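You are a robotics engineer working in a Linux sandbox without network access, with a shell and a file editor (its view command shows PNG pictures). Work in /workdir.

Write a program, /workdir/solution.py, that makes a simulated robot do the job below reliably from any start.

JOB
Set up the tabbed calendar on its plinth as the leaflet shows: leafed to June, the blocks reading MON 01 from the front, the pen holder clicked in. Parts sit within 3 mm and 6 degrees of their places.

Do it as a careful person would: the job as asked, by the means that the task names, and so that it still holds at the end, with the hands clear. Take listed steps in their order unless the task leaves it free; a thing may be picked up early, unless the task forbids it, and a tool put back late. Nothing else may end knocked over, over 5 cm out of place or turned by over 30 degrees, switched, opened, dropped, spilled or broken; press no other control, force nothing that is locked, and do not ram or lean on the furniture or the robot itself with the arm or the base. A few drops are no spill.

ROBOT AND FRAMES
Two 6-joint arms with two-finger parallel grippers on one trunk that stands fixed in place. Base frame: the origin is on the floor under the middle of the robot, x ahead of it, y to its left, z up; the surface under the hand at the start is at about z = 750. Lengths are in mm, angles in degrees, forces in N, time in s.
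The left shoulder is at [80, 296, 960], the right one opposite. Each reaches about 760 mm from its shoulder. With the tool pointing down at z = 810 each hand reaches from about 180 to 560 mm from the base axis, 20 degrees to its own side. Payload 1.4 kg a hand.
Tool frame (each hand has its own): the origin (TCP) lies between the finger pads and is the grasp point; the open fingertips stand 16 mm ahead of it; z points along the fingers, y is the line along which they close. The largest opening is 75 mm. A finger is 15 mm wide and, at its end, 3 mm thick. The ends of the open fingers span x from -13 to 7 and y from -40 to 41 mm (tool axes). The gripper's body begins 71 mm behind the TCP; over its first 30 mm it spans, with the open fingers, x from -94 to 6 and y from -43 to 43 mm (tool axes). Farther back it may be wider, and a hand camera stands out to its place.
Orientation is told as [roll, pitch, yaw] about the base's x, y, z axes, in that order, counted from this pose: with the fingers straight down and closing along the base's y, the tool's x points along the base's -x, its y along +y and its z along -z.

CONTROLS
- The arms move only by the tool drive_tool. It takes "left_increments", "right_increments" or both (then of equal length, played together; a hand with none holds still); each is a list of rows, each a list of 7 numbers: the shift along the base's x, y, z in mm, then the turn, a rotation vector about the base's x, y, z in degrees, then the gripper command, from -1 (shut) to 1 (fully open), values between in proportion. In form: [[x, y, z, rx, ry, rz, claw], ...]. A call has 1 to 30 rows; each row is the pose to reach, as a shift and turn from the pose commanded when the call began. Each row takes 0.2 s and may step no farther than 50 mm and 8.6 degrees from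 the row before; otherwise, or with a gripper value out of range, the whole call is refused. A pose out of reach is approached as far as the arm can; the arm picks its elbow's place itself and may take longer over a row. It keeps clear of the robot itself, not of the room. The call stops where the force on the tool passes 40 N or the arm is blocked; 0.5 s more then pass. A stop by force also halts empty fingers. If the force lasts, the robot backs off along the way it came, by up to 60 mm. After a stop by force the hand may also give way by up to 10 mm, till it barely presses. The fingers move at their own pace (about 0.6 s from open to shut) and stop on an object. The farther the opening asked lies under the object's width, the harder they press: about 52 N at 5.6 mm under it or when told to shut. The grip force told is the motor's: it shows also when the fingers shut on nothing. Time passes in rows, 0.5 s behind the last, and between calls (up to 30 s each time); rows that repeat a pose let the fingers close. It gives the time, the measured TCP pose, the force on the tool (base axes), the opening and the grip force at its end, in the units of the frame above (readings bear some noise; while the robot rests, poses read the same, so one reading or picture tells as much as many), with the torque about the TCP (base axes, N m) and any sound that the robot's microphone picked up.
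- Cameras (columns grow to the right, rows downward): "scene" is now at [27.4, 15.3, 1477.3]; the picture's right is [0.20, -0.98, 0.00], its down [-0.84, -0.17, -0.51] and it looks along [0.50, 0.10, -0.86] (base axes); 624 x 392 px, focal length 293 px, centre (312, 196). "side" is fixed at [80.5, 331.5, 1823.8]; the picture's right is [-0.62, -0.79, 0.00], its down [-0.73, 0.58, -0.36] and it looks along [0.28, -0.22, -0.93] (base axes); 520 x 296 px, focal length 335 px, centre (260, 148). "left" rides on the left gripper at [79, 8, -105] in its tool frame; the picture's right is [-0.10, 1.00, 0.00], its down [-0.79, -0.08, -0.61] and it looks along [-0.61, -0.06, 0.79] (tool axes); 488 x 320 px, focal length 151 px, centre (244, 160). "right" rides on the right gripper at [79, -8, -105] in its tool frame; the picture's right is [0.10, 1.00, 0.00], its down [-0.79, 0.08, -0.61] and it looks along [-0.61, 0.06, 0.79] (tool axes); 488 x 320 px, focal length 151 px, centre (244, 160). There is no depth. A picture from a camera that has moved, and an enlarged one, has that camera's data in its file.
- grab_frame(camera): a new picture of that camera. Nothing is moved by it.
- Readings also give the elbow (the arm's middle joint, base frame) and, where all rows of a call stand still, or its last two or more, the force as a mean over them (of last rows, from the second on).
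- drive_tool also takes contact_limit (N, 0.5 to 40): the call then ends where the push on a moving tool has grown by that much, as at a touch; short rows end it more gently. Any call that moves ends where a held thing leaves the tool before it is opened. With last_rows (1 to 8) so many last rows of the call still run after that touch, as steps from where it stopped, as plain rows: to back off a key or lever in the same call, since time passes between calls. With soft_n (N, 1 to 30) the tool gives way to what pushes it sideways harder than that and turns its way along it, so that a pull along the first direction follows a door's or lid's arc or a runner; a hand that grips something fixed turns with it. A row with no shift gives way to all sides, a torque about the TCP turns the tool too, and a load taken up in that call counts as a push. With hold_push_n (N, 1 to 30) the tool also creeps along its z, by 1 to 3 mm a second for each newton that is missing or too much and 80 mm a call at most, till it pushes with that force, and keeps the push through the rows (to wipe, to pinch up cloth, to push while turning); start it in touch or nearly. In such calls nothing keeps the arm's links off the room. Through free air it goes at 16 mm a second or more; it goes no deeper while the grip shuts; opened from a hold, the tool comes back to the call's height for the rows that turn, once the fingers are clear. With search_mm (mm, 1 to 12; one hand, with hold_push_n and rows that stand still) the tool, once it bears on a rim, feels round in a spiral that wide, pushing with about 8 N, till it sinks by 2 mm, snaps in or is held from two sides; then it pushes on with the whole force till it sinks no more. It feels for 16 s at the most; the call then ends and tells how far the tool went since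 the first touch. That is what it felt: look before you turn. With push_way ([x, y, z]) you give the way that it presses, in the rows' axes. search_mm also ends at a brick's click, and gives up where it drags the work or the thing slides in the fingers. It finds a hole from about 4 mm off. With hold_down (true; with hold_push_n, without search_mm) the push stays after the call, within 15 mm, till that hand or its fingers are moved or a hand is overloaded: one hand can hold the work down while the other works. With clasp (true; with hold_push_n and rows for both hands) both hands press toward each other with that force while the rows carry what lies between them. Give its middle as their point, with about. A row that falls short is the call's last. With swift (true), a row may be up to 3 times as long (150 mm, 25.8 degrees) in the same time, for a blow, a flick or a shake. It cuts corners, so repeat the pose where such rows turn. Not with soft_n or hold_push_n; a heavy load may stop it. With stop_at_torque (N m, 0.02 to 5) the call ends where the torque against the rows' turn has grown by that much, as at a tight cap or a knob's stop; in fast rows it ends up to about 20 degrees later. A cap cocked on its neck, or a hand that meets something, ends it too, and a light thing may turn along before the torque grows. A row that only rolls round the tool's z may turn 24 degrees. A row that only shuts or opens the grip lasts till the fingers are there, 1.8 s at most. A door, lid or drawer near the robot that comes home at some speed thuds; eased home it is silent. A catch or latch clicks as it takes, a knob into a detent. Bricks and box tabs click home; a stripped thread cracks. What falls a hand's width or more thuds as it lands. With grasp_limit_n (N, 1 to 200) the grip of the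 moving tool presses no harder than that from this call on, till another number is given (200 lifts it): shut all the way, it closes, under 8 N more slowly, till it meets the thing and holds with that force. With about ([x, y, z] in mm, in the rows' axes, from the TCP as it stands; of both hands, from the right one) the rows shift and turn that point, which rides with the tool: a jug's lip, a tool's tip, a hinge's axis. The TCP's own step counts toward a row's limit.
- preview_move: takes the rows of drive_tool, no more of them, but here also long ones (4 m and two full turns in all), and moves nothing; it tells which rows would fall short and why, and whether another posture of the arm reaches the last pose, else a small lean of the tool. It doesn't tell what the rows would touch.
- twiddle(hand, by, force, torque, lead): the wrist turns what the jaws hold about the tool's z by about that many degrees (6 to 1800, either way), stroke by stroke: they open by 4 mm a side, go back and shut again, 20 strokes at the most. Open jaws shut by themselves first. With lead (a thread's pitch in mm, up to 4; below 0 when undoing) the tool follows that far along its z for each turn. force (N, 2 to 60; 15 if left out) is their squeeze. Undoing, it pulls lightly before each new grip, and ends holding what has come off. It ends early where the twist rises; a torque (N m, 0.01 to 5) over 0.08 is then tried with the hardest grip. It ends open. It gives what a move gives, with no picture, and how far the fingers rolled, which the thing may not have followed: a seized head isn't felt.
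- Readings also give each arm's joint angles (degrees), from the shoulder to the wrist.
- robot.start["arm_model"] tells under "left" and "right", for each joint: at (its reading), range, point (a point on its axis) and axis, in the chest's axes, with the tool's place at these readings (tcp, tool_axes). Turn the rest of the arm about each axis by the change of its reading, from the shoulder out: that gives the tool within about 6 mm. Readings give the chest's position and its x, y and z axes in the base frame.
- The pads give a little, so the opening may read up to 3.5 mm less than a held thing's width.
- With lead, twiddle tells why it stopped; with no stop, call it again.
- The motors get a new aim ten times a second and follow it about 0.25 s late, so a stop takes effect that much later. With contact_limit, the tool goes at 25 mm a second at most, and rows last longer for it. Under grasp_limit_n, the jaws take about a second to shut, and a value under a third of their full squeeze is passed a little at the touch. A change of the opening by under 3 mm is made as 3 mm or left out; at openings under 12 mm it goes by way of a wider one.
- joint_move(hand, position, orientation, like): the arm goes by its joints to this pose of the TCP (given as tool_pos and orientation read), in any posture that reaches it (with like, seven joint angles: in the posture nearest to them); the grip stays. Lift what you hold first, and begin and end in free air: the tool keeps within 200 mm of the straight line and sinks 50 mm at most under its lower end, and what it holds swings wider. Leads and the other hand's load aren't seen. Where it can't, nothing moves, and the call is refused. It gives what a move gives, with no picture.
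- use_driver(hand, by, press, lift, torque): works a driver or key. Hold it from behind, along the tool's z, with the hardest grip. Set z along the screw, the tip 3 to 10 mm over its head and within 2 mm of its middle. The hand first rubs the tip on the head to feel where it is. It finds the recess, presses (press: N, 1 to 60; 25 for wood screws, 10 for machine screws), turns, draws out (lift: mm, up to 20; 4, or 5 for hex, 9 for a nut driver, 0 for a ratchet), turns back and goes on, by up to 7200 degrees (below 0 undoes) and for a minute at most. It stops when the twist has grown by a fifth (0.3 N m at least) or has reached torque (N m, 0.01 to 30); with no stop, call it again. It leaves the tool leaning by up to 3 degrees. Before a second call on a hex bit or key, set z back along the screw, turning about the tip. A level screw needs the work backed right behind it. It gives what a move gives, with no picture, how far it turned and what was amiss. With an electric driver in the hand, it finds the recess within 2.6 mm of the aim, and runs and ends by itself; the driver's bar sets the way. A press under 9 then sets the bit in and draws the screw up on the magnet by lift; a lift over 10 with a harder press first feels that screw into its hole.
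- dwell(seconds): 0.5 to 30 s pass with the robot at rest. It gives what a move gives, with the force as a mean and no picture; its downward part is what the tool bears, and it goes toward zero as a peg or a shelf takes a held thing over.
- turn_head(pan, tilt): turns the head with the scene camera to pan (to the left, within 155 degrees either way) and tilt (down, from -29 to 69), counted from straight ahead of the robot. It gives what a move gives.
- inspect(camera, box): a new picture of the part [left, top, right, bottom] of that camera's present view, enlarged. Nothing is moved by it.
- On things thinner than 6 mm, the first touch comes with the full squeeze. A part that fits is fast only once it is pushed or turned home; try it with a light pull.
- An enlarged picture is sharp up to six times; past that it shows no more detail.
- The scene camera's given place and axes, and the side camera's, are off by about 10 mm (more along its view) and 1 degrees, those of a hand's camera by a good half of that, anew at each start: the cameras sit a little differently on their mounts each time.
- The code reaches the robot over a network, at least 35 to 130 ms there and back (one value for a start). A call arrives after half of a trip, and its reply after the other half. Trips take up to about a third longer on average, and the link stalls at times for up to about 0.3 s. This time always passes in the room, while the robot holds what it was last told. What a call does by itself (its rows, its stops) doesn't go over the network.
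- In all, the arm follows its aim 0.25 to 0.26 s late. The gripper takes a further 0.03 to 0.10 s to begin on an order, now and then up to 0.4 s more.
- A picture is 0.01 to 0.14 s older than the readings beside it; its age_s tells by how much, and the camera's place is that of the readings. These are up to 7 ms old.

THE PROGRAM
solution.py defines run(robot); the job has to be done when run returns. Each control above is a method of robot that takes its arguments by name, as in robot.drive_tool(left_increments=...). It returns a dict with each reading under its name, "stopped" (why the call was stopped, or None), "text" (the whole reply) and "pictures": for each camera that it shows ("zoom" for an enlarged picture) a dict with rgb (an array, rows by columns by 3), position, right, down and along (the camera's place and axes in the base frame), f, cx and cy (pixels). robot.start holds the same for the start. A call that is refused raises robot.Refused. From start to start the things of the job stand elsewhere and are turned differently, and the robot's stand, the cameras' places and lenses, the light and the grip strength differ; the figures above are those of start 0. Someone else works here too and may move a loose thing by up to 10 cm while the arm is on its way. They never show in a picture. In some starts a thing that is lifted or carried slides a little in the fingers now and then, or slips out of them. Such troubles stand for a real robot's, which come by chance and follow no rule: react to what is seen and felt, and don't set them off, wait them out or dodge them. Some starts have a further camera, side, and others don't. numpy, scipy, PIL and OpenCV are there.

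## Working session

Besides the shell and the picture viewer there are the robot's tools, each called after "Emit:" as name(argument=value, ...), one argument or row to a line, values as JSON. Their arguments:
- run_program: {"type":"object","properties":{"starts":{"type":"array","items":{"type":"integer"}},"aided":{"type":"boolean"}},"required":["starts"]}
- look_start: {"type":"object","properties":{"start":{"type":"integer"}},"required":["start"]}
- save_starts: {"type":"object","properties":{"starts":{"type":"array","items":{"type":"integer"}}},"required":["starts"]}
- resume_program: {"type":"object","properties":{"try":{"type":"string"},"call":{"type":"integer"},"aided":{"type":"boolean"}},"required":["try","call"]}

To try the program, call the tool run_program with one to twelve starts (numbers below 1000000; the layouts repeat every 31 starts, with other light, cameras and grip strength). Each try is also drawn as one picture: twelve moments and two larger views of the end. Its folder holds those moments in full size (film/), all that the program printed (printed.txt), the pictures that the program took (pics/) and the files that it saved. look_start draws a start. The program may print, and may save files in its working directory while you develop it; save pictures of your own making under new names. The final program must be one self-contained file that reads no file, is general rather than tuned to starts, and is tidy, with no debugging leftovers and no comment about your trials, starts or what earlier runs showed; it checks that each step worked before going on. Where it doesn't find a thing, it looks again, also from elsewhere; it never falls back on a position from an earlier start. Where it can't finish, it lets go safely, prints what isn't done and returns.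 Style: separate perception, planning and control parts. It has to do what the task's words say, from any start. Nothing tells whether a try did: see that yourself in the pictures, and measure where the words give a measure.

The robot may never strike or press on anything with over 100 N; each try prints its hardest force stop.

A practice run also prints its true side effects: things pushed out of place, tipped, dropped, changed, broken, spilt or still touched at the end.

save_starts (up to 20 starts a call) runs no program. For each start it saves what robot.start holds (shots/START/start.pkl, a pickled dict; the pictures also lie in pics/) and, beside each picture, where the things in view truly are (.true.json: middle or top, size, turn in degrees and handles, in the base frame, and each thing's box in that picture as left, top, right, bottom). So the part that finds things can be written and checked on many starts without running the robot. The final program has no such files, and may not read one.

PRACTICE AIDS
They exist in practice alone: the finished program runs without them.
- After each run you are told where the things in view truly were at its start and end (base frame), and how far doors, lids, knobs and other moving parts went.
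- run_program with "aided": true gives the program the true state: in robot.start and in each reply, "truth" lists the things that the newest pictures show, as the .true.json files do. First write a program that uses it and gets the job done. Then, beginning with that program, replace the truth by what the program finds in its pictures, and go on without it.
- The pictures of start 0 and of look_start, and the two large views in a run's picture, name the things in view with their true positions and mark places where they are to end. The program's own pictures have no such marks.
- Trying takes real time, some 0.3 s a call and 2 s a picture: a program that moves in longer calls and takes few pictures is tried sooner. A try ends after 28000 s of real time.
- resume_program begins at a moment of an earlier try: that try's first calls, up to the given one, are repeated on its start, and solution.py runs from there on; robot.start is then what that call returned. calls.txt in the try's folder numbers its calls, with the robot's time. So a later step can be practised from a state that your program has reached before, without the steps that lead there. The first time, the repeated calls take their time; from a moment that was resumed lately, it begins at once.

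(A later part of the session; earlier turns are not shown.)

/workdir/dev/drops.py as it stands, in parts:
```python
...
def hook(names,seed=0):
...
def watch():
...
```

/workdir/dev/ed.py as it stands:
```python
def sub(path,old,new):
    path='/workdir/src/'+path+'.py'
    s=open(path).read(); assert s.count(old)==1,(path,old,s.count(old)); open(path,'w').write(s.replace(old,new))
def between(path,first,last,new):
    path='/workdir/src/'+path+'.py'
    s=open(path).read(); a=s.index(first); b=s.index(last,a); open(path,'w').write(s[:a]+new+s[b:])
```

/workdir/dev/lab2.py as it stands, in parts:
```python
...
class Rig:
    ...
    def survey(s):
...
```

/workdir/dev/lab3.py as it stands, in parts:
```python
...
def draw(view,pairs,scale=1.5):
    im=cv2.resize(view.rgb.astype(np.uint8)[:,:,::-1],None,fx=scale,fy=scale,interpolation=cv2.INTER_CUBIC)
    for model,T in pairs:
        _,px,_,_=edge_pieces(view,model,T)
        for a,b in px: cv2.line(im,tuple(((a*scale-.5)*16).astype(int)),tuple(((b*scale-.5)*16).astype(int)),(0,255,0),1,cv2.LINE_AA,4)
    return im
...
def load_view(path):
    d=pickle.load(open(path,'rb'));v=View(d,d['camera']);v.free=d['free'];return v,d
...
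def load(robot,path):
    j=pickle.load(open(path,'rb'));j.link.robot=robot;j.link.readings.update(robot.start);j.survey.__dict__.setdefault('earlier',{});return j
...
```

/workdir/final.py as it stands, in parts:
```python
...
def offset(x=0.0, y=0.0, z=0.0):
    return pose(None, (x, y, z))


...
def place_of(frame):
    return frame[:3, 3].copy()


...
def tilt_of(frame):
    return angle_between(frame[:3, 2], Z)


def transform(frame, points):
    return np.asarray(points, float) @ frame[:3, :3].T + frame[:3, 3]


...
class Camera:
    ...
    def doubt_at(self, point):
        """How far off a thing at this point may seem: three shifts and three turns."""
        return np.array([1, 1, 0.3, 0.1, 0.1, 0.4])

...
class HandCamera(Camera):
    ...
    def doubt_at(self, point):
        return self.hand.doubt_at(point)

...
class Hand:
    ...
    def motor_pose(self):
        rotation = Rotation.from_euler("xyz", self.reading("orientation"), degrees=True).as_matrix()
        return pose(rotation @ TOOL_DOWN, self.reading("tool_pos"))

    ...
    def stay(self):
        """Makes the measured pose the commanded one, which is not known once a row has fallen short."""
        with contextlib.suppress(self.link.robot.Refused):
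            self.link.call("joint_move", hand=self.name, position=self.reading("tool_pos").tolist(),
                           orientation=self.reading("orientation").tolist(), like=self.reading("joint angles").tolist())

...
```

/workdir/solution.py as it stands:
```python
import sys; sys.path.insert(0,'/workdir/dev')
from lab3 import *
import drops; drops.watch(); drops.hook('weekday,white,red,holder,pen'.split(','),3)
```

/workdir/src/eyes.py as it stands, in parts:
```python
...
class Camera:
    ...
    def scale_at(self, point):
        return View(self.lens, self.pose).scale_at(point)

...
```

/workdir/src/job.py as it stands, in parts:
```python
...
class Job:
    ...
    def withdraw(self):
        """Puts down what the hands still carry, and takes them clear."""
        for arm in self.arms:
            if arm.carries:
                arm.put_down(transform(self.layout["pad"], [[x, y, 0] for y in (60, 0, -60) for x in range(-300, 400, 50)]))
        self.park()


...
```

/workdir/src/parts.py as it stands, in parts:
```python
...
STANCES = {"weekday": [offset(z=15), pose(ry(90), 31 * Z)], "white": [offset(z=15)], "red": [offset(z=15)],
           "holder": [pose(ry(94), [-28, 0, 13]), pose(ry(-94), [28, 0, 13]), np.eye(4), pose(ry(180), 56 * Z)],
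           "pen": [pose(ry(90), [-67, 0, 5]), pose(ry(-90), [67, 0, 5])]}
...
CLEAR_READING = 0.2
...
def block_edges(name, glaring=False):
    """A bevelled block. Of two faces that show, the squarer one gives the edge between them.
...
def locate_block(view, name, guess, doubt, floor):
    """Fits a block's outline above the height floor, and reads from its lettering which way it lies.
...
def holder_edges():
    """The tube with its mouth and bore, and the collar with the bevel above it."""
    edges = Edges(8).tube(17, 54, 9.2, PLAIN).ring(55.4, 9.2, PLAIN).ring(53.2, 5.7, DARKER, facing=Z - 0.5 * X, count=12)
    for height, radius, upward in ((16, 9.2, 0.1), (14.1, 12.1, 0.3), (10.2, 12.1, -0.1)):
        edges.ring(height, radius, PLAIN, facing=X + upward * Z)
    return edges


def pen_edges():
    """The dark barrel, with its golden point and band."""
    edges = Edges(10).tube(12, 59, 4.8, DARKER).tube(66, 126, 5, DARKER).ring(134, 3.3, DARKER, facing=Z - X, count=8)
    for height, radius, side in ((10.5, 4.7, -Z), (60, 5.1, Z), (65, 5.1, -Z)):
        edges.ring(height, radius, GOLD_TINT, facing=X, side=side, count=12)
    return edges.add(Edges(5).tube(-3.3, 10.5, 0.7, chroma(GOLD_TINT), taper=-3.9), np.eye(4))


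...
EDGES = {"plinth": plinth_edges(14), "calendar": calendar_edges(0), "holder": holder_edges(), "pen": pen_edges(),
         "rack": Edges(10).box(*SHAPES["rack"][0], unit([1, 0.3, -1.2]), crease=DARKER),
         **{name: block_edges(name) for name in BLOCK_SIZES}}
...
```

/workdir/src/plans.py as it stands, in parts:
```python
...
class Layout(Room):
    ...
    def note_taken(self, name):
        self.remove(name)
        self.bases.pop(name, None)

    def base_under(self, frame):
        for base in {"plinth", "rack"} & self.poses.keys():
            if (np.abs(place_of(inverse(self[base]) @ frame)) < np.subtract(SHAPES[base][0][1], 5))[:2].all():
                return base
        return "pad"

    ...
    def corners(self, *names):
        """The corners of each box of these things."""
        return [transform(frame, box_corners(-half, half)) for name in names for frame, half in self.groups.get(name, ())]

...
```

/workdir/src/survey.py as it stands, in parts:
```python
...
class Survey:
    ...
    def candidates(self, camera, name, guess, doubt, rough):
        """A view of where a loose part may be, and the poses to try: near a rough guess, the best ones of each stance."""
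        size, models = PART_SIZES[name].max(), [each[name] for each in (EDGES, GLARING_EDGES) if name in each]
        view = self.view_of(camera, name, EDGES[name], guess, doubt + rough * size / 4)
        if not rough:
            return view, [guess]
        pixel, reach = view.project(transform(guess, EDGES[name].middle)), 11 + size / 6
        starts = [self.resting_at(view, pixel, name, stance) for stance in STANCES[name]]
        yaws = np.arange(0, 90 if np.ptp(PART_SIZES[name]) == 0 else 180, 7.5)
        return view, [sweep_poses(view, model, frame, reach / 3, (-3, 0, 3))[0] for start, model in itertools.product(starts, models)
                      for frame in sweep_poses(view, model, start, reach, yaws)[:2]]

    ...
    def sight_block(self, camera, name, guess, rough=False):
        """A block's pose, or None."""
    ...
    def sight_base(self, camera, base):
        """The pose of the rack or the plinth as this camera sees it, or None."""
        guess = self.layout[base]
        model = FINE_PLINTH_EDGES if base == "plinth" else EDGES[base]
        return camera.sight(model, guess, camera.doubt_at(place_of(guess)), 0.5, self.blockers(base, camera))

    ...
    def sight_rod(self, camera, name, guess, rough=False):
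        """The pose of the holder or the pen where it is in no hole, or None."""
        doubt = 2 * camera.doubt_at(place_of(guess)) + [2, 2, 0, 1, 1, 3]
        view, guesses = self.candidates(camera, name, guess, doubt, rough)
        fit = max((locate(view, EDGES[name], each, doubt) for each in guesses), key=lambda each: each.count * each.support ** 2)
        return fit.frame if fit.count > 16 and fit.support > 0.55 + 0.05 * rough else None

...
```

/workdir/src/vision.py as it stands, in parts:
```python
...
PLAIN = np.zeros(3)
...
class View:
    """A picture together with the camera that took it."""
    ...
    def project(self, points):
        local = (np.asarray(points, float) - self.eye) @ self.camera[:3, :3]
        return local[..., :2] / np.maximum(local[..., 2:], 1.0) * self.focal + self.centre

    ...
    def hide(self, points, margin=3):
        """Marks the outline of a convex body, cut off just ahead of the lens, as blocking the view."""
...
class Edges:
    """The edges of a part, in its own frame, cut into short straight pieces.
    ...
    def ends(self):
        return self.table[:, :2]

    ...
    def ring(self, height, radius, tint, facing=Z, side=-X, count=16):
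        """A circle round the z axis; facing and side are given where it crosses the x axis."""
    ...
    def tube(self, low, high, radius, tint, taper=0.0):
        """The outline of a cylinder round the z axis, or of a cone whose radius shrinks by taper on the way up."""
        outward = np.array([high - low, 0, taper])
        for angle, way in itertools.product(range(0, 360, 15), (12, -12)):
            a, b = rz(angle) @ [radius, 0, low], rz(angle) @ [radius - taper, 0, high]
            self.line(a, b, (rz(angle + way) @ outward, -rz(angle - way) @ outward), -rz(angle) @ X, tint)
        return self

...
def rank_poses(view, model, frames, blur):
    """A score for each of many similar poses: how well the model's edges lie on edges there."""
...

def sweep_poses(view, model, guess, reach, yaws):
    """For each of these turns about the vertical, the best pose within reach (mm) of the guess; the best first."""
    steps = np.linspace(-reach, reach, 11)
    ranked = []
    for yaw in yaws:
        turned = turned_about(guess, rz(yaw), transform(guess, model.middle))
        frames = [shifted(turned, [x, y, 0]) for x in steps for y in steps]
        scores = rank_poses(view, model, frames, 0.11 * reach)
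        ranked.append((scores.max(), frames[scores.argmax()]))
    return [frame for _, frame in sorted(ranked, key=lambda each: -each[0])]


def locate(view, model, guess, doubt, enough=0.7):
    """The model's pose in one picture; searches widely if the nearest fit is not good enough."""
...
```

View /tmp/a.png

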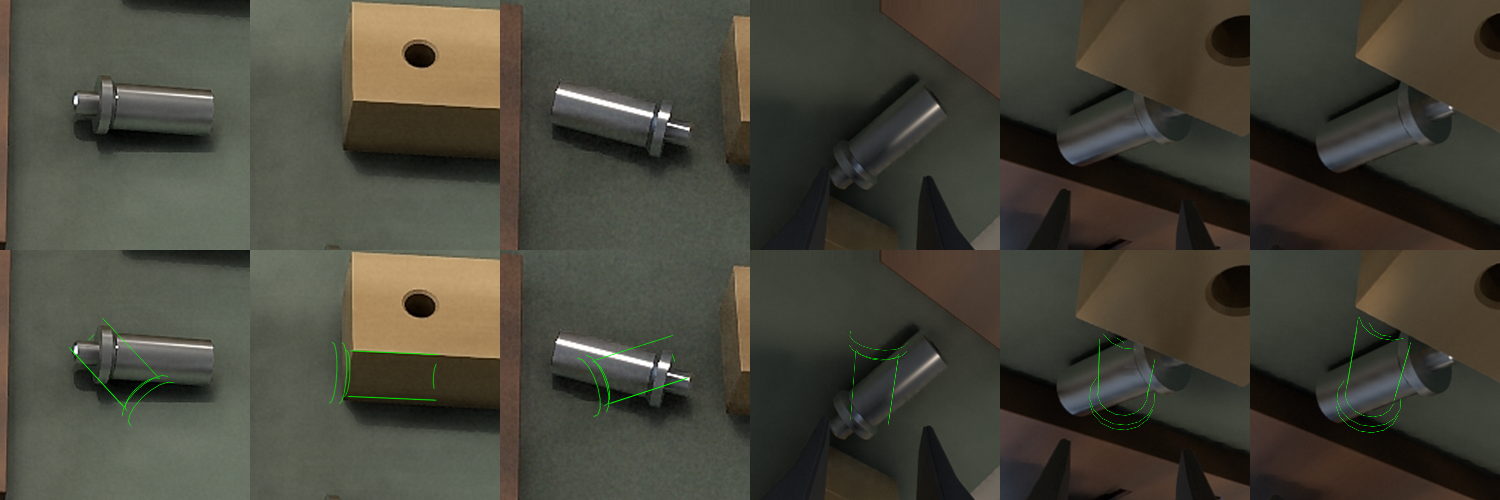

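```bash
cd /workdir && grep -n "GLARING" src/*.py; sed -n '/^def locate_block/,/^def /p' src/parts.py src/eyes.py| head -30; cat > /tmp/v.py <<'E'
from lab3 import *
import glob,time
from parts import holder_edges
def whole():
    e=holder_edges();e.piece=4
    e.tube(1,9,5,PLAIN).tube(10,14,12.1,PLAIN).ring(55.5,9.2,PLAIN,facing=X-0.05*Z,side=-Z).ring(0.3,4.7,PLAIN,facing=X,side=Z,count=10)
    return e
M=whole();ims=[]
for r,n in (('067_start45',176),('067_start45',187),('067_start47',159),('067_start47',297),('067_start47',316),('067_start47',317)):
    v,d=load_view(glob.glob(f'runs/{r}/view_{n:03d}.pkl')[0]);mid=transform(d['frame'],[0,0,28]);c=v.project(mid);s=v.scale_at(place_of(d['frame']))*50
    col=[];t=time.time()
    for reach,top in((20,2),(10,2)):
      fits=[]
      for st in STANCES['holder']:
        start=offset(*mid-[0,0,11])@st
        for f in sweep_poses(v,M,start,reach,np.arange(0,180,7.5))[:top]:
            fits.append(locate(v,M,sweep_poses(v,M,f,7,(-3,0,3))[0],d['doubt']))
      fits.sort(key=lambda f:-f.count*f.support**2);print(n,reach,[(round(f.support,2),f.count) for f in fits[:5]],round(time.time()-t))
      im=draw(v,[(M,fits[0].frame)],3);col.append(cv2.resize(cv2.getRectSubPix(im,(int(6*s),int(6*s)),tuple(3*c)),(250,250)))
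    ims.append(np.vstack(col))
cv2.imwrite('/tmp/a.png',np.hstack(ims))
E
./py /tmp/v.py
```

```text
src/parts.py:260:        outlines = [EDGES[name], GLARING_EDGES[name]][:1 + (scores[best] > CLEAR_READING)]
src/parts.py:311:GLARING_EDGES = {name: block_edges(name, glaring=True) for name in BLOCK_SIZES}
src/survey.py:111:        size, models = PART_SIZES[name].max(), [each[name] for each in (EDGES, GLARING_EDGES) if name in each]
def locate_block(view, name, guess, doubt, floor):
    """Fits a block's outline above the height floor, and reads from its lettering which way it lies.

    Gives the fit, and how strongly the lettering speaks for it.
    """
    lettering = BLOCK_LETTERING[name]

    def read(frame):
        scores = [sum(max(likeness - 0.55, -0.25) * min(facing / 0.3, 1)
                      for _, _, likeness, facing in lettering.matches(view, frame @ each, 1))
                  for each in BLOCK_SYMMETRIES[name]]
        best = int(np.argmax(scores)) if max(scores) > scores[0] + 0.1 and max(scores) > 0.1 else 0
        prior, frame = (each @ BLOCK_SYMMETRIES[name][best] for each in (guess, frame))
        outlines = [EDGES[name], GLARING_EDGES[name]][:1 + (scores[best] > CLEAR_READING)]
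        fits = [fit_pose([(view, each.above(prior, floor)), (view, lettering)], prior, doubt, (1.5, 1), frame) for each in outlines]
        return (fits[0] if fits[0].support > fits[-1].support - 0.1 else fits[-1]), scores[best]

    starts = locate(view, EDGES[name].above(guess, floor), guess, doubt), fit_pose([(view, lettering)], guess, doubt, (9, 5, 3), guess)
    return max((read(start.frame) for start in starts), key=lambda each: each[0].support + each[1] / 3)


def holder_edges():
176 20 [(0.52, 33), (0.44, 39), (0.43, 30), (0.36, 33), (0.39, 26)] 6
176 10 [(0.77, 51), (0.77, 49), (0.48, 32), (0.39, 35), (0.39, 35)] 11
187 20 [(0.5, 40), (0.35, 31), (0.35, 31), (0.37, 24), (0.37, 24)] 6
187 10 [(0.41, 29), (0.36, 25), (0.31, 30), (0.3, 29), (0.34, 22)] 11
159 20 [(0.46, 43), (0.52, 28), (0.43, 39), (0.45, 30), (0.44, 30)] 6
159 10 [(0.69, 36), (0.69, 36), (0.45, 39), (0.43, 39), (0.46, 30)] 11
297 20 [(0.53, 33), (0.38, 33), (0.37, 32), (0.36, 30), (0.39, 24)] 6
297 10 [(0.79, 58), (0.75, 60), (0.35, 33), (0.35, 29), (0.38, 24)] 11
316 20 [(0.32, 24), (0.34, 21), (0.33, 19), (0.3, 23), (0.22, 21)] 6
316 10 [(0.5, 26), (0.3, 23), (0.32, 19), (0.3, 18), (0.25, 20)] 10
317 20 [(0.43, 34), (0.35, 30), (0.3, 26), (0.32, 21), (0.31, 20)] 5
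317 10 [(0.88, 36), (0.37, 22), (0.33, 27), (0.34, 22), (0.28, 25)] 8
```

View /tmp/a.png

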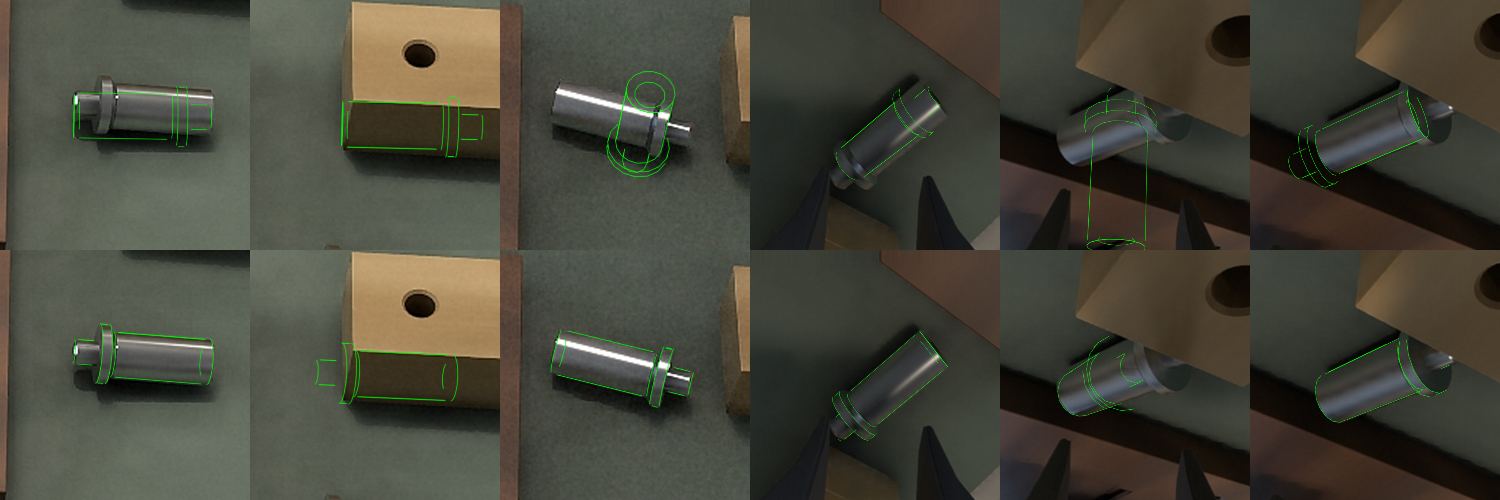

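```bash
cd /workdir && cat > /tmp/e.py <<'E'
from ed import *
sub('parts','[EDGES[name], GLARING_EDGES[name]][:1','LOOSE_EDGES[name][:1')
sub('parts','GLARING_EDGES = {name: block_edges(name, glaring=True) for name in BLOCK_SIZES}',
'''LOOSE_EDGES = {"holder": [bare_holder_edges()], "pen": [EDGES["pen"]],
               **{name: [EDGES[name], block_edges(name, glaring=True)] for name in BLOCK_SIZES}}''')
sub('parts','''def pen_edges():''','''def bare_holder_edges():
    """The same with all that shows when it is in no hole: its peg and its ends."""
    edges = Edges(4).tube(1, PEG_LENGTH - 1, PEG_RADIUS, PLAIN).tube(PEG_LENGTH, 14, 12.1, PLAIN)
    edges.ring(55.5, 9.2, PLAIN, facing=X - 0.05 * Z, side=-Z).ring(0.3, 4.7, PLAIN, facing=X, side=Z, count=10)
    return edges.add(holder_edges(), np.eye(4))


def pen_edges():''')
sub('vision','def sweep_poses(view, model, guess, reach, yaws):','def sweep_poses(view, model, guess, reach, yaws, count=10):')
sub('vision','np.linspace(-reach, reach, 11)','np.linspace(-reach, reach, count + 1)')
sub('vision','rank_poses(view, model, frames, 0.11 * reach)','rank_poses(view, model, frames, 1.1 * reach / count)')
sub('survey','''        size, models = PART_SIZES[name].max(), [each[name] for each in (EDGES, GLARING_EDGES) if name in each]
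''','''        size, count = PART_SIZES[name].max(), 20 if name in ROD_SIZES else 10
''')
sub('survey','''        return view, [sweep_poses(view, model, frame, reach / 3, (-3, 0, 3))[0] for start, model in itertools.product(starts, models)
                      for frame in sweep_poses(view, model, start, reach, yaws)[:2]]''',
'''        return view, [sweep_poses(view, model, frame, reach / 3, (-3, 0, 3))[0] for start in starts for model in LOOSE_EDGES[name]
                      for frame in sweep_poses(view, model, start, reach, yaws, count)[:2]]''')
sub('survey','locate(view, EDGES[name], each, doubt) for each in guesses','locate(view, *LOOSE_EDGES[name], each, doubt) for each in guesses')
E
./py /tmp/e.py; grep -h 'is_seated_holder' runs/067_start4[57]/log.txt | grep -v TROUBLE | cut -c1-100; ./rd holder,pen 3 067_start47 $(grep -h 'is_seated_holder False' runs/067_start47/log.txt | head -1 | sed -E 's/.*call ([0-9]+).*/\1/') 067_start45 $(grep -h 'is_seated_holder False' runs/067_start45/log.txt | head -1 | sed -E 's/.*call ([0-9]+).*/\1/'); cat solution.py; grep -n -A12 'is_seated_weekday True' runs/067_start43/log.txt | head -30 | cut -c1-120
```

```text
## is_seated_holder False [101.1 125.2  16.   -0.6  -0.3  -0.1] call 453 t 626.1 cube[-0.3  1.4 -0.3
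## is_seated_holder False [138.8 110.9  16.1  -0.5   0.1  -0.5] call 365 t 490.1 cube[-1.4 -0.2 -0.3
## is_seated_holder False [  42.9   75.7    5.  -114.7  -29.3 -108. ] call 507 t 714.4 cube[-1.4 -0.
## is_seated_holder False [  40.8   76.9    5.1 -116.5  -28.  -108.3] call 527 t 755.6 cube[-1.4 -0.
import sys; sys.path.insert(0,'/workdir/dev')
from lab3 import *
def run(robot): resume(robot,min(['/workdir/runs/067_start47/state_365.pkl','/workdir/runs/067_start45/state_453.pkl',],key=lambda p:abs(pickle.load(open(p,'rb')).link.readings['clock']-robot.start['clock'])))
import drops; drops.watch(); drops.hook('holder,pen'.split(','),3)
178:## is_seated_weekday True [ 0.9 -0.1  0.   0.5 -1.6 -0.4] call 329 t 497.4 cale[-0.4  0.7 -0.8] 0/76 bloc[ 1.6 -0.6 
179- [141] sight_large_plinth 0.82 81 [-0.   0.  -0.2 -0.  -0.  -0. ] sp [0.1 0.1 0.2]
180- [142] <genexpr>_white 0.55 11 [-0.7 -1.6 -0.  -2.4 -1.5 -5.3] sp [0.6 0.4 0.6]
181- [143] <genexpr>_white 0.41 14 [ 1.5 -0.2  0.  -2.8  1.2 -1. ] sp [0.5 0.3 0.6]
182- [144] <genexpr>_white 0.55 11 [-0.7 -1.6 -0.  -2.4 -1.5 -5.3] sp [0.6 0.4 0.6]
183- [145] <genexpr>_white 0.44 14 [ 1.6  0.9  0.  -3.   1.1 -3.7] sp [0.5 0.3 0.6]
184- [146] <genexpr>_white 0.0 0 [0. 0. 0. 0. 0. 0.] sp [3.  3.  0.6]
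185- [147] <genexpr>_white 0.0 0 [0. 0. 0. 0. 0. 0.] sp [3.  3.  0.6]
186- [148] <genexpr>_white 0.0 0 [0. 0. 0. 0. 0. 0.] sp [3.  3.  0.6]
187- [149] <genexpr>_white 0.0 0 [0. 0. 0. 0. 0. 0.] sp [3.  3.  0.6]
188- [150] <genexpr>_white 0.13 5 [-0.1  0.1 -0.   0.   0.7  2.5] sp [0.8 0.5 0.6]
189- [151] <genexpr>_white 0.06 2 [-0.  -0.3  0.  -0.2  0.6 -0.4] sp [0.8 1.2 0.6]
190- [152] <genexpr>_white 0.05 2 [-0.5 -0.  -0.   0.4  0.4 -0.2] sp [0.7 1.2 0.6]
--
501:## is_seated_weekday True [ 0.9 -0.1  0.   0.5 -1.8 -0.5] call 673 t 1015.0 cube[-0.3 -0.6 -0.3] 0/0 cale[-0.4  0.7 
502- [424] sight_large_plinth 0.86 56 [-0.  -0.  -0.1  0.  -0.  -0. ] sp [0.1 0.1 0.2]
503- [425] <genexpr>_white 0.97 31 [ 0.   0.   0.1 -0.2 -0.1  0.3] sp [0.4 0.1 0.6]
504-## is_seated_white True [-0.5 -1.   0.1 -0.7  0.2  0.2] call 675 t 1015.0 cube[-0.3 -0.6 -0.3] 0/0 cale[-0.4  0.7 -0
505- [426] sight_large_plinth 0.9 59 [ 0.   0.  -0.1  0.  -0.  -0. ] sp [0.1 0.1 0.2]
506- [427] <genexpr>_red 0.94 30 [-0.1  0.1  0.1  0.1  0.1 -0.2] sp [0.4 0.1 0.6]
507-## is_seated_red True [-0.4 -0.8  0.2 -0.1  0.8  0.1] call 677 t 1015.0 cube[-0.3 -0.6 -0.3] 0/0 cale[-0.4  0.7 -0.8
508- [428] sight_large_plinth 0.84 55 [ 0.   0.  -0.1  0.  -0.   0. ] sp [0.1 0.1 0.2]
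509- [429] sight_large_plinth 0.84 55 [-0.  -0.  -0.1  0.  -0.   0. ] sp [0.1 0.1 0.2]
510- [430] sight_socketed_holder 0.76 53 [ 0.1 -0.6  0.2 -2.2  0.2  0. ] sp [0.2 0.2 0.5]
511-## is_seated_holder True [ 0.6  0.1  0.2 -0.1 -2.2  0. ] call 680 t 1015.0 cube[-0.3 -0.6 -0.3] 0/0 cale[-0.4  0.7 -
512- [431] sight_large_plinth 0.88 58 [ 0.   0.  -0.1  0.  -0.   0. ] sp [0.1 0.1 0.2]
513- [432] sight_large_plinth 0.85 56 [-0.  -0.  -0.1  0.  -0.  -0. ] sp [0.1 0.1 0.2]
```

Emit:
resume_program(
  try="067_start47",
  call=365,
  aided=true,
)

```text
start 47: the program ran to its end; ended at 711 s after 207 calls; force stops 0; side effects: none; picture: runs/068_start47/film.png
truly, at the start (base frame, mm): calendar plinth middle [427.0, 100.0, 764.0], turned -89.0 degrees; date cube middle [299.0, 111.0, 770.0], turned -149.0 degrees; tabbed calendar middle [383.0, 400.0, 794.0], turned -90.0 degrees; weekday block middle [337.0, -224.0, 770.0], turned -5.0 degrees; date cube middle [409.0, -206.0, 770.0], turned 158.0 degrees; desk pen middle [487.0, -230.0, 827.0], turned -90.0 degrees; pen holder middle [488.0, -172.0, 807.0], turned -90.0 degrees; desk pad middle [388.0, 100.0, 752.0], turned -90.0 degrees; pen middle [390.0, -560.0, 755.0], turned -10.0 degrees; tabbed january leaf middle [392.0, 398.0, 798.0], turned to -0.0 degrees (shut 0.0, open 329.0); tabbed march leaf middle [393.0, 398.0, 798.0], turned to -0.0 degrees (shut 0.0, open 329.0); tabbed may leaf middle [393.0, 398.0, 797.0], turned to -0.0 degrees (shut 0.0, open 329.0); tabbed july leaf middle [393.0, 398.0, 797.0], turned to -0.0 degrees (shut 0.0, open 329.0); tabbed september leaf middle [394.0, 398.0, 796.0], turned to -0.0 degrees (shut 0.0, open 329.0); tabbed november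 leaf middle [394.0, 398.0, 796.0], turned to -0.0 degrees (shut 0.0, open 329.0); back board middle [372.0, 400.0, 792.0], turned to -0.0 degrees (shut 0.0, open 28.0)
truly, at the end (base frame, mm): calendar plinth middle [427.0, 100.0, 764.0], turned -89.0 degrees; date cube middle [365.0, 123.0, 782.0], turned -90.0 degrees; tabbed calendar middle [438.0, 117.0, 855.0], turned -90.0 degrees; weekday block middle [364.0, 180.0, 782.0], turned -89.0 degrees; date cube middle [365.0, 80.0, 782.0], turned -89.0 degrees; desk pen middle [376.0, -33.0, 846.0], turned 160.0 degrees; pen holder middle [376.0, -35.0, 791.0], turned 111.0 degrees; memo block middle [413.0, 400.0, 773.0], turned -90.0 degrees; pen middle [350.0, -605.0, 755.0], turned 5.0 degrees; pen middle [390.0, -560.0, 755.0], turned -10.0 degrees; highlighter middle [370.0, -655.0, 759.0], turned -4.0 degrees; pad of post slips middle [320.0, -800.0, 754.0], turned -86.0 degrees; sticky notes middle [540.0, -630.0, 755.0], turned -78.0 degrees; tabbed june leaf middle [438.0, 119.0, 865.0], turned to -0.0 degrees (shut 0.0, open 329.0); tabbed august leaf middle [438.0, 119.0, 865.0], turned to -0.0 degrees (shut 0.0, open 329.0); tabbed october leaf middle [439.0, 119.0, 865.0], turned to -0.0 degrees (shut 0.0, open 329.0)
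truly, parts that move: tabbed january leaf turns from 0 (shut) to 329 (open) degrees: -0 at the start, -0 to 329.4 on the way, 329.2 at the end; tabbed march leaf turns from 0 (shut) to 329 (open) degrees: -0 at the start, -0 to 329.4 on the way, 329.2 at the end; tabbed may leaf turns from 0 (shut) to 329 (open) degrees: -0 at the start, -0 to 329.2 on the way, 329.2 at the end; tabbed july leaf turns from 0 (shut) to 329 (open) degrees: -0 at the start, -0 to -0 on the way, -0 at the end; tabbed september leaf turns from 0 (shut) to 329 (open) degrees: -0 at the start, -0 to -0 on the way, -0 at the end; tabbed november leaf turns from 0 (shut) to 329 (open) degrees: -0 at the start, -0 to -0 on the way, -0 at the end; back board turns from 0 (shut) to 28 (open) degrees: -0 at the start, -0 to 28 on the way, 28 at the end; tabbed february leaf turns from 0 (shut) to 329 (open) degrees: -0 at the start, -0 to 329.4 on the way, 329.2 at the end
Trouble: the pen holder slipped from the right hand.
Trouble: the pen holder did not sink into its hole.
Trouble: the desk pen slipped from the right hand.
[]
```

```bash
cd /workdir && ./sd 068; awk '/is_seated_weekday True/{p=1} /DROPPED white/{exit} p' runs/067_start43/log.txt | awk '/^##/ || $3>0.5' | cut -c1-110 | head -40; grep -m8 '_white' runs/067_start43/log.txt | cut -c1-60
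```

```text
== 068_start47
D holder 34
 at [187 -20 10] err [1.5 5.2 0 ] tilt 0 0 | move r grip 0 tool 0 to plinth 0
TROUBLE seat_holder the pen holder did not sink into its hole call 79
D pen 148
 at [266 -43 -13] err [0 3.7 -0.3] tilt 90 90 | move r grip 50 tool 40 to plinth 0
END cube[-1.4 0.8 -0.3] -1/0 cale[0.8 -0. -0.8] -1/76 bloc[-1.5 0.8 -0.3] 0/0 cube[0.6 0.1 -0.3] 0/0 pen[-2. 0.1 0. ] -111/3 hold[-0. 0.1 0. ] -160/0
## is_seated_weekday True [ 0.9 -0.1  0.   0.5 -1.6 -0.4] call 329 t 497.4 cale[-0.4  0.7 -0.8] 0/76 bloc[ 1.6
 [141] sight_large_plinth 0.82 81 [-0.   0.  -0.2 -0.  -0.  -0. ] sp [0.1 0.1 0.2]
 [142] <genexpr>_white 0.55 11 [-0.7 -1.6 -0.  -2.4 -1.5 -5.3] sp [0.6 0.4 0.6]
 [144] <genexpr>_white 0.55 11 [-0.7 -1.6 -0.  -2.4 -1.5 -5.3] sp [0.6 0.4 0.6]
 [158] <genexpr>_white 0.73 32 [-0.6 -0.1 -4.8  0.2  5.9  2.7] sp [0.1 0.1 0.7]
 [159] <genexpr>_white 0.68 30 [ 1.1  0.3 -5.4  2.2  3.2 -4.1] sp [0.1 0.1 0.8]
 [160] <genexpr>_white 0.68 30 [ 1.1  0.3 -5.4  2.2  3.2 -4.1] sp [0.1 0.1 0.8]
 [161] <genexpr>_white 0.73 32 [-0.6 -0.1 -4.8  0.2  5.9  2.7] sp [0.1 0.1 0.7]
 [173] <genexpr>_white 0.51 23 [-13.7  12.7  -0.1   9.7   2.1  -2.7] sp [1.1 1.1 4.4]
## TROUBLE is_seated_white the white cube is nowhere to be seen call 364 t 588.1 [0.0, 68.0]
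 [219] sight_large_plinth 0.78 77 [-0.  -0.  -0.2 -0.  -0.   0. ] sp [0.1 0.1 0.2]
 [222] <genexpr>_white 0.59 12 [-0.8 -1.6 -0.  -2.2 -1.3 -5.4] sp [0.6 0.4 0.6]
 [245] <genexpr>_white 0.51 22 [12.9 13.   3.1 10.   2.1 -5.2] sp [1.  1.1 4.2]
 [247] <genexpr>_white 0.51 22 [12.9 13.   3.1 10.   2.1 -5.2] sp [1.  1.1 4.2]
 [276] <genexpr>_white 0.67 30 [ -0.4  -6.1   0.9 -10.9   2.1  -3.7] sp [0.3 3.1 3.9]
 [277] <genexpr>_white 0.67 30 [ -0.4  -6.1   0.9 -10.9   2.2  -2.2] sp [0.3 3.1 3.9]
 [278] <genexpr>_white 0.66 29 [-0.3 -3.8  0.9 -8.5  1.9 -3.8] sp [0.3 3.1 3.9]
 [279] <genexpr>_white 0.67 30 [ -0.4  -6.1   0.9 -10.9   2.2  -2.2] sp [0.3 3.1 3.9]
## TROUBLE is_seated_white the white cube is nowhere to be seen call 400 t 679.0 [0.0, 68.0]
 [297] sight_large_plinth 0.79 78 [ 0.  -0.  -0.1 -0.  -0.   0. ] sp [0.1 0.1 0.2]
 [300] <genexpr>_white 0.55 11 [-0.9 -1.5 -0.  -1.9 -1.1 -5.7] sp [0.6 0.4 0.6]
 [318] <genexpr>_white 0.88 39 [-1.4 -0.2 -2.6 -0.8 11.5 -2. ] sp [0.1 0.1 0.6]
 [319] <genexpr>_white 0.91 41 [-1.4 -0.2 -2.6 -0.9 11.5 -3.4] sp [0.1 0.1 0.6]
 [320] <genexpr>_white 0.91 41 [-1.4 -0.2 -2.6 -0.9 11.5 -3.4] sp [0.1 0.1 0.6]
 [321] <genexpr>_white 0.88 39 [-1.4 -0.2 -2.6 -0.8 11.5 -2. ] sp [0.1 0.1 0.6]
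## is_seated_white False [ 338.7  197.2  -15.    -4.2  -14.5 -140.3] call 412 t 701.9 cale[-0.4  0.7 -0.8] 0/7
## at white [316. 135.  -6.] err [-19.6  -1.   -1.7] tilt 12 11
## move white r grip 0 tool 36 to pad 0
 [322] <genexpr>_white 0.91 32 [ 0.6 -0.9 -1.1 -0.2 -0.1 -0.3] sp [0.2 0.2 0.2]
 [323] measure_grip 0.93 14 [-0.1  0.2 -0.7  0.  -1.1  0. ] sp [0.2 0.2 0.3]
 [19] <genexpr>_white 0.48 16 [ 0.7 -0.6  0.  -3.3  0.3  3.2
 [20] <genexpr>_white 0.43 14 [-0.3  1.  -0.  -2.1  2.2 -1. 
 [21] <genexpr>_white 0.49 17 [ 0.8  0.6  0.  -3.7  0.5  3.6
 [22] <genexpr>_white 0.42 13 [-0.2  0.2 -0.   0.7  1.8  0.1
 [23] <genexpr>_white 0.0 0 [0. 0. 0. 0. 0. 0.] sp [3.  3.  
 [24] <genexpr>_white 0.0 0 [0. 0. 0. 0. 0. 0.] sp [3.  3.  
 [25] <genexpr>_white 0.0 0 [0. 0. 0. 0. 0. 0.] sp [3.  3.  
 [26] <genexpr>_white 0.0 0 [0. 0. 0. 0. 0. 0.] sp [3.  3.  
```

```bash
cd /workdir && cat > /tmp/v.py <<'E'
from lab3 import *
import glob,time
ims=[]
for r,n in (('067_start43',19),('067_start43',142),('067_start43',222),('067_start43',158),('067_start43',276),('067_start43',173)):
    v,d=load_view(f'runs/{r}/view_{n:03d}.pkl');mid=place_of(d['guess']);c=v.project(mid);s=v.scale_at(mid)*40
    col=[]
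    for more in([0,0,0,0,0,0],[0,0,1,5,5,1]):
      f,rd=locate_block(v,'white',d['guess'],d['doubt']+np.array(more),0);print(n,d['doubt']+np.array(more),round(f.support,2),f.count,round(rd,2),round(tilt_of(f.frame)))
      im=draw(v,[(EDGES['white'],f.frame)],3);col.append(cv2.resize(cv2.getRectSubPix(im,(int(6*s),int(6*s)),tuple(3*c)),(200,200)))
    ims.append(np.vstack(col))
cv2.imwrite('/tmp/a.png',np.hstack(ims));print(CLEAR_READING)
E
./py /tmp/v.py; sed -n '/^def block_edges/,/^def locate_block/p' src/parts.py | head -24
```

```text
19 [3.  3.  0.6 3.1 3.1 4.4] 0.43 16 0.22 4
19 [3.  3.  1.6 8.1 8.1 5.4] 0.83 19 0.34 10
142 [3.  3.  0.6 3.1 3.1 4.4] 0.5 11 0.24 3
142 [3.  3.  1.6 8.1 8.1 5.4] 0.96 22 0.35 11
222 [3.  3.  0.6 3.1 3.1 4.4] 0.45 10 0.24 3
222 [3.  3.  1.6 8.1 8.1 5.4] 0.83 19 0.34 10
158 [6.6 6.3 4.6 4.  4.  5. ] 0.74 34 0.16 6
158 [6.6 6.3 5.6 9.  9.  6. ] 0.74 34 0.16 6
276 [6.4 6.3 4.6 4.  4.  5. ] 0.64 30 -0.25 11
276 [6.4 6.3 5.6 9.  9.  6. ] 0.64 30 -0.25 12
173 [6.6 6.3 4.6 4.  4.  5. ] 0.49 23 -0.24 10
173 [6.6 6.3 5.6 9.  9.  6. ] 0.48 22 -0.19 11
0.2
def block_edges(name, glaring=False):
    """A bevelled block. Of two faces that show, the squarer one gives the edge between them.

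    A glaring face ends at the bevel, and need not have the block's tint.
    """
    edges = Edges(6)
    for face, other in itertools.permutations(np.r_[np.eye(3), -np.eye(3)], 2):
        if face @ other == 0:
            ends = (face + other + np.outer((1, -1), np.cross(face, other))) * BLOCK_SIZES[name] / 2
            inset, tint = (BEVELS[name] * other, PLAIN) if glaring else (0.3 * (face + other), BLOCK_TINTS[name])
            edges.line(*ends - inset, (face, -other), -other, tint, trim=1.1)
            edges.line(*ends - BEVELS[name] * other, (other, face - other), -other, PLAIN, trim=1.1)
    return edges


def locate_block(view, name, guess, doubt, floor):
```

View /tmp/a.png

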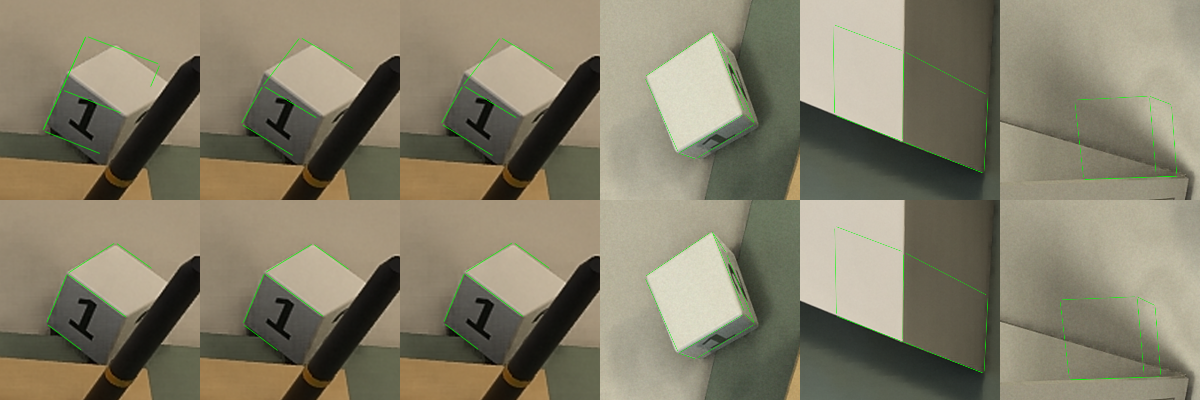

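```bash
cd /workdir && cat > /tmp/e.py <<'E'
from ed import *
between('survey','    def sight_block(','    def sight_base(','''    def sight_block(self, camera, name, guess, rough=False):
        """A block's pose, or None. One that fits badly as it was thought to lie may lean on something."""
        doubt = camera.doubt_at(place_of(guess)) + [2, 2, 0.3, 3, 3, 4]
        floor = PLINTH_TOP + 1.5 if self.layout.base_under(guess) == "plinth" else 0
        view, guesses = self.candidates(camera, name, guess, doubt, rough)
        best, most = None, 0.0
        for leaning in (False, True):
            for each in guesses if most < 0.9 else ():
                fit, reading = locate_block(view, name, each, doubt + leaning * np.array([0, 0, 1, 5, 5, 1]), floor)
                worth = fit.support + reading / 3 - 0.1 * leaning
                if worth > most and fit.count > 12 and fit.support > (0.55 if reading > CLEAR_READING else 0.7 + 0.1 * rough):
                    best, most = fit.frame, worth
        return best

''')
E
cat dev/ed.py; ./py /tmp/e.py; grep -n -A3 "return best" src/survey.py; grep -h "## is_seated_red True" runs/067_start45/log.txt | cut -c1-100
cp dev/wrap.py solution.py; cat >> solution.py <<'E'
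import drops; drops.watch()
def run(robot):
    r,c,n=('067_start47',365,156) if robot.start['clock']<600 else ('067_start45',453,175)
    j=load(robot,f'/workdir/runs/{r}/state_{c}.pkl');v,d=load_view(f'/workdir/runs/{r}/view_{n}.pkl')
    j.survey.earlier['holder']=e=View({**d,'rgb':d['before']},d['camera'])
    for k in j.layout.corners('holder'): e.hide(k,0)
    j.layout.note_taken('holder')
    for a in j.arms: a.hand.aim=a.hand.motor_pose();a.hand.stay();a.hand.claw=2*a.hand.opening/75-1
    drops.hook(['holder'],5)
    print(j.do());j.withdraw()
E
```

```text
def sub(path,old,new):
    path='/workdir/src/'+path+'.py'
    s=open(path).read(); assert s.count(old)==1,(path,old,s.count(old)); open(path,'w').write(s.replace(old,new))
def between(path,first,last,new):
    path='/workdir/src/'+path+'.py'
    s=open(path).read(); a=s.index(first); b=s.index(last,a); open(path,'w').write(s[:a]+new+s[b:])
147:        return best
148-
149-    def sight_base(self, camera, base):
150-        """The pose of the rack or the plinth as this camera sees it, or None."""
## is_seated_red True [-0.6 -0.6 -0.   0.1  0.7  0.5] call 450 t 626.1 cube[-0.3  1.4 -0.3] 0/0 cale
```

```bash
cd /workdir && sed -i '/drops.hook/d' solution.py
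```

```text
(no output)
```

Emit:
resume_program(
  try="067_start47",
  call=382,
  aided=true,
)

```text
start 47: the program ran to its end; ended at 662 s after 149 calls; force stops 0; side effects: none; picture: runs/069_start47/film.png
truly, at the start (base frame, mm): calendar plinth middle [427.0, 100.0, 764.0], turned -89.0 degrees; date cube middle [299.0, 111.0, 770.0], turned -149.0 degrees; tabbed calendar middle [383.0, 400.0, 794.0], turned -90.0 degrees; weekday block middle [337.0, -224.0, 770.0], turned -5.0 degrees; date cube middle [409.0, -206.0, 770.0], turned 158.0 degrees; desk pen middle [487.0, -230.0, 827.0], turned -90.0 degrees; pen holder middle [488.0, -172.0, 807.0], turned -90.0 degrees; desk pad middle [388.0, 100.0, 752.0], turned -90.0 degrees; pen middle [390.0, -560.0, 755.0], turned -10.0 degrees; tabbed january leaf middle [392.0, 398.0, 798.0], turned to -0.0 degrees (shut 0.0, open 329.0); tabbed march leaf middle [393.0, 398.0, 798.0], turned to -0.0 degrees (shut 0.0, open 329.0); tabbed may leaf middle [393.0, 398.0, 797.0], turned to -0.0 degrees (shut 0.0, open 329.0); tabbed july leaf middle [393.0, 398.0, 797.0], turned to -0.0 degrees (shut 0.0, open 329.0); tabbed september leaf middle [394.0, 398.0, 796.0], turned to -0.0 degrees (shut 0.0, open 329.0); tabbed november leaf middle [394.0, 398.0, 796.0], turned to -0.0 degrees (shut 0.0, open 329.0); back board middle [372.0, 400.0, 792.0], turned to -0.0 degrees (shut 0.0, open 28.0)
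truly, at the end (base frame, mm): calendar plinth middle [427.0, 100.0, 764.0], turned -89.0 degrees; date cube middle [365.0, 123.0, 782.0], turned -90.0 degrees; tabbed calendar middle [438.0, 117.0, 855.0], turned -90.0 degrees; weekday block middle [364.0, 180.0, 782.0], turned -89.0 degrees; date cube middle [365.0, 80.0, 782.0], turned -89.0 degrees; desk pen middle [373.0, -36.0, 846.0], turned -72.0 degrees; pen holder middle [375.0, -35.0, 791.0], turned 100.0 degrees; pen middle [350.0, -605.0, 755.0], turned 5.0 degrees; memo block middle [413.0, 400.0, 773.0], turned -90.0 degrees; pen middle [390.0, -560.0, 755.0], turned -10.0 degrees; highlighter middle [370.0, -655.0, 759.0], turned -4.0 degrees; pad of post slips middle [320.0, -800.0, 754.0], turned -86.0 degrees; sticky notes middle [540.0, -630.0, 755.0], turned -78.0 degrees; tabbed june leaf middle [438.0, 119.0, 865.0], turned to -0.0 degrees (shut 0.0, open 329.0); tabbed august leaf middle [438.0, 119.0, 865.0], turned to -0.0 degrees (shut 0.0, open 329.0); tabbed october leaf middle [439.0, 119.0, 865.0], turned to -0.0 degrees (shut 0.0, open 329.0)
truly, parts that move: tabbed january leaf turns from 0 (shut) to 329 (open) degrees: -0 at the start, -0 to 329.2 on the way, 329.2 at the end; tabbed march leaf turns from 0 (shut) to 329 (open) degrees: -0 at the start, -0 to 329.2 on the way, 329.2 at the end; tabbed may leaf turns from 0 (shut) to 329 (open) degrees: -0 at the start, -0 to 329.2 on the way, 329.2 at the end; tabbed july leaf turns from 0 (shut) to 329 (open) degrees: -0 at the start, -0 to -0 on the way, -0 at the end; tabbed september leaf turns from 0 (shut) to 329 (open) degrees: -0 at the start, -0 to -0 on the way, -0 at the end; tabbed november leaf turns from 0 (shut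) to 329 (open) degrees: -0 at the start, -0 to -0 on the way, -0 at the end; back board turns from 0 (shut) to 28 (open) degrees: -0 at the start, -0 to 28 on the way, 28 at the end; tabbed june leaf turns from 0 (shut) to 329 (open) degrees: -0 at the start, -0 to -0 on the way, -0 at the end
Trouble: the pen holder did not sink into its hole.
[]
```

Emit:
resume_program(
  try="067_start45",
  call=472,
  aided=true,
)

```text
start 45: the program ran to its end; ended at 850 s after 184 calls; force stops 0; side effects: none; picture: runs/070_start45/film.png
truly, at the start (base frame, mm): calendar plinth middle [512.0, 116.0, 764.0], turned -90.0 degrees; date cube middle [352.0, 155.0, 770.0], turned 13.0 degrees; tabbed calendar middle [482.0, 454.0, 794.0], turned -90.0 degrees; weekday block middle [412.0, -156.0, 770.0], turned -82.0 degrees; date cube middle [362.0, -175.0, 770.0], turned 99.0 degrees; desk pen middle [581.0, -177.0, 827.0], turned -90.0 degrees; pen holder middle [582.0, -119.0, 807.0], turned -90.0 degrees; desk pad middle [484.0, 154.0, 752.0], turned -90.0 degrees; pen middle [450.0, -555.0, 755.0], turned 5.0 degrees; pen middle [490.0, -510.0, 755.0], turned -10.0 degrees; highlighter middle [470.0, -605.0, 759.0], turned -4.0 degrees; back board middle [471.0, 454.0, 792.0], turned to -0.0 degrees (shut 0.0, open 28.0); tabbed january leaf middle [491.0, 452.0, 798.0], turned to -0.0 degrees (shut 0.0, open 329.0); tabbed march leaf middle [491.0, 452.0, 798.0], turned to -0.0 degrees (shut 0.0, open 329.0); tabbed may leaf middle [492.0, 452.0, 797.0], turned to -0.0 degrees (shut 0.0, open 329.0); tabbed july leaf middle [492.0, 452.0, 797.0], turned to -0.0 degrees (shut 0.0, open 329.0)
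truly, at the end (base frame, mm): calendar plinth middle [512.0, 116.0, 764.0], turned -90.0 degrees; date cube middle [450.0, 139.0, 782.0], turned -90.0 degrees; tabbed calendar middle [523.0, 132.0, 855.0], turned -91.0 degrees; weekday block middle [449.0, 197.0, 782.0], turned -90.0 degrees; date cube middle [449.0, 99.0, 782.0], turned -90.0 degrees; desk pen middle [455.0, -18.0, 846.0], turned -70.0 degrees; pen holder middle [457.0, -18.0, 791.0], turned 24.0 degrees; pen middle [450.0, -555.0, 755.0], turned 5.0 degrees; memo block middle [511.0, 453.0, 773.0], turned -91.0 degrees; pen middle [490.0, -510.0, 755.0], turned -10.0 degrees; highlighter middle [470.0, -605.0, 759.0], turned -4.0 degrees; pad of post slips middle [420.0, -750.0, 754.0], turned -86.0 degrees
truly, parts that move: back board turns from 0 (shut) to 28 (open) degrees: -0 at the start, -0 to 28 on the way, 28 at the end; tabbed january leaf turns from 0 (shut) to 329 (open) degrees: -0 at the start, -0 to 329.9 on the way, 329.2 at the end; tabbed march leaf turns from 0 (shut) to 329 (open) degrees: -0 at the start, -0 to 329.6 on the way, 329.2 at the end; tabbed may leaf turns from 0 (shut) to 329 (open) degrees: -0 at the start, -0 to 329.2 on the way, 329.2 at the end; tabbed july leaf turns from 0 (shut) to 329 (open) degrees: -0 at the start, -0 to -0 on the way, -0 at the end; tabbed february leaf turns from 0 (shut) to 329 (open) degrees: -0 at the start, -0 to 329.9 on the way, 329.2 at the end; tabbed april leaf turns from 0 (shut) to 329 (open) degrees: -0 at the start, -0 to 329.6 on the way, 329.2 at the end; tabbed june leaf turns from 0 (shut) to 329 (open) degrees: -0 at the start, -0 to -0 on the way, -0 at the end
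Trouble: the pen holder slipped from the fingers.
Trouble: the pen holder is not where it was.
[]
```

```bash
cd /workdir && ./sd 069; ./sd 070
```

```text
== 069_start47
 at [218 -11 10] err [1.6 4.5 0.1] tilt 0 0 | move r grip 0 tool 0 to plinth 0
TROUBLE seat_holder the pen holder did not sink into its hole call 54
 at [332 57 54] err [1 3.6 0.1] tilt 2 2 | move r grip -15 tool 16 to plinth 0
END cube[-1.4 0.8 -0.3] -1/0 cale[0.8 -0. -0.8] -1/76 bloc[-1.5 0.8 -0.3] 0/0 cube[0.6 0.1 -0.3] 0/0 pen[0.9 -3. 0. ] 17/3 hold[-0. -0.9 0. ] -171/1
== 070_start45
 at [217 -20 -6] err [0 2.4 0.7] tilt 93 94 | move r grip -50 tool 43 to pad 0
TROUBLE seat_holder the pen holder slipped from the fingers call 31
 at [217 -21 -6] err [-0.9 2.3 1.2] tilt 92 94 | move r grip -50 tool 42 to pad 0
TROUBLE seat_holder the pen holder is not where it was call 48
 at [217 -21 -6] err [-0.6 2.2 1.2] tilt 92 94 | move r grip -50 tool 42 to pad 0
 at [253 -54 10] err [-0.1 2.4 0.1] tilt 0 0 | move r grip 0 tool 0 to plinth 0
 at [294 72 54] err [1.7 3 0.3] tilt 2 2 | move r grip -30 tool 31 to plinth 0
END cube[-0.3 0.4 -0.3] 0/0 cale[1.6 -0.3 -0.8] -1/76 bloc[-1.4 -0.6 -0.3] 0/0 cube[-1.3 -0.6 -0.3] 0/0 pen[-0.1 -3.6 0. ] 20/2 hold[-0.1 -1.6 0. ] 114/1
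```

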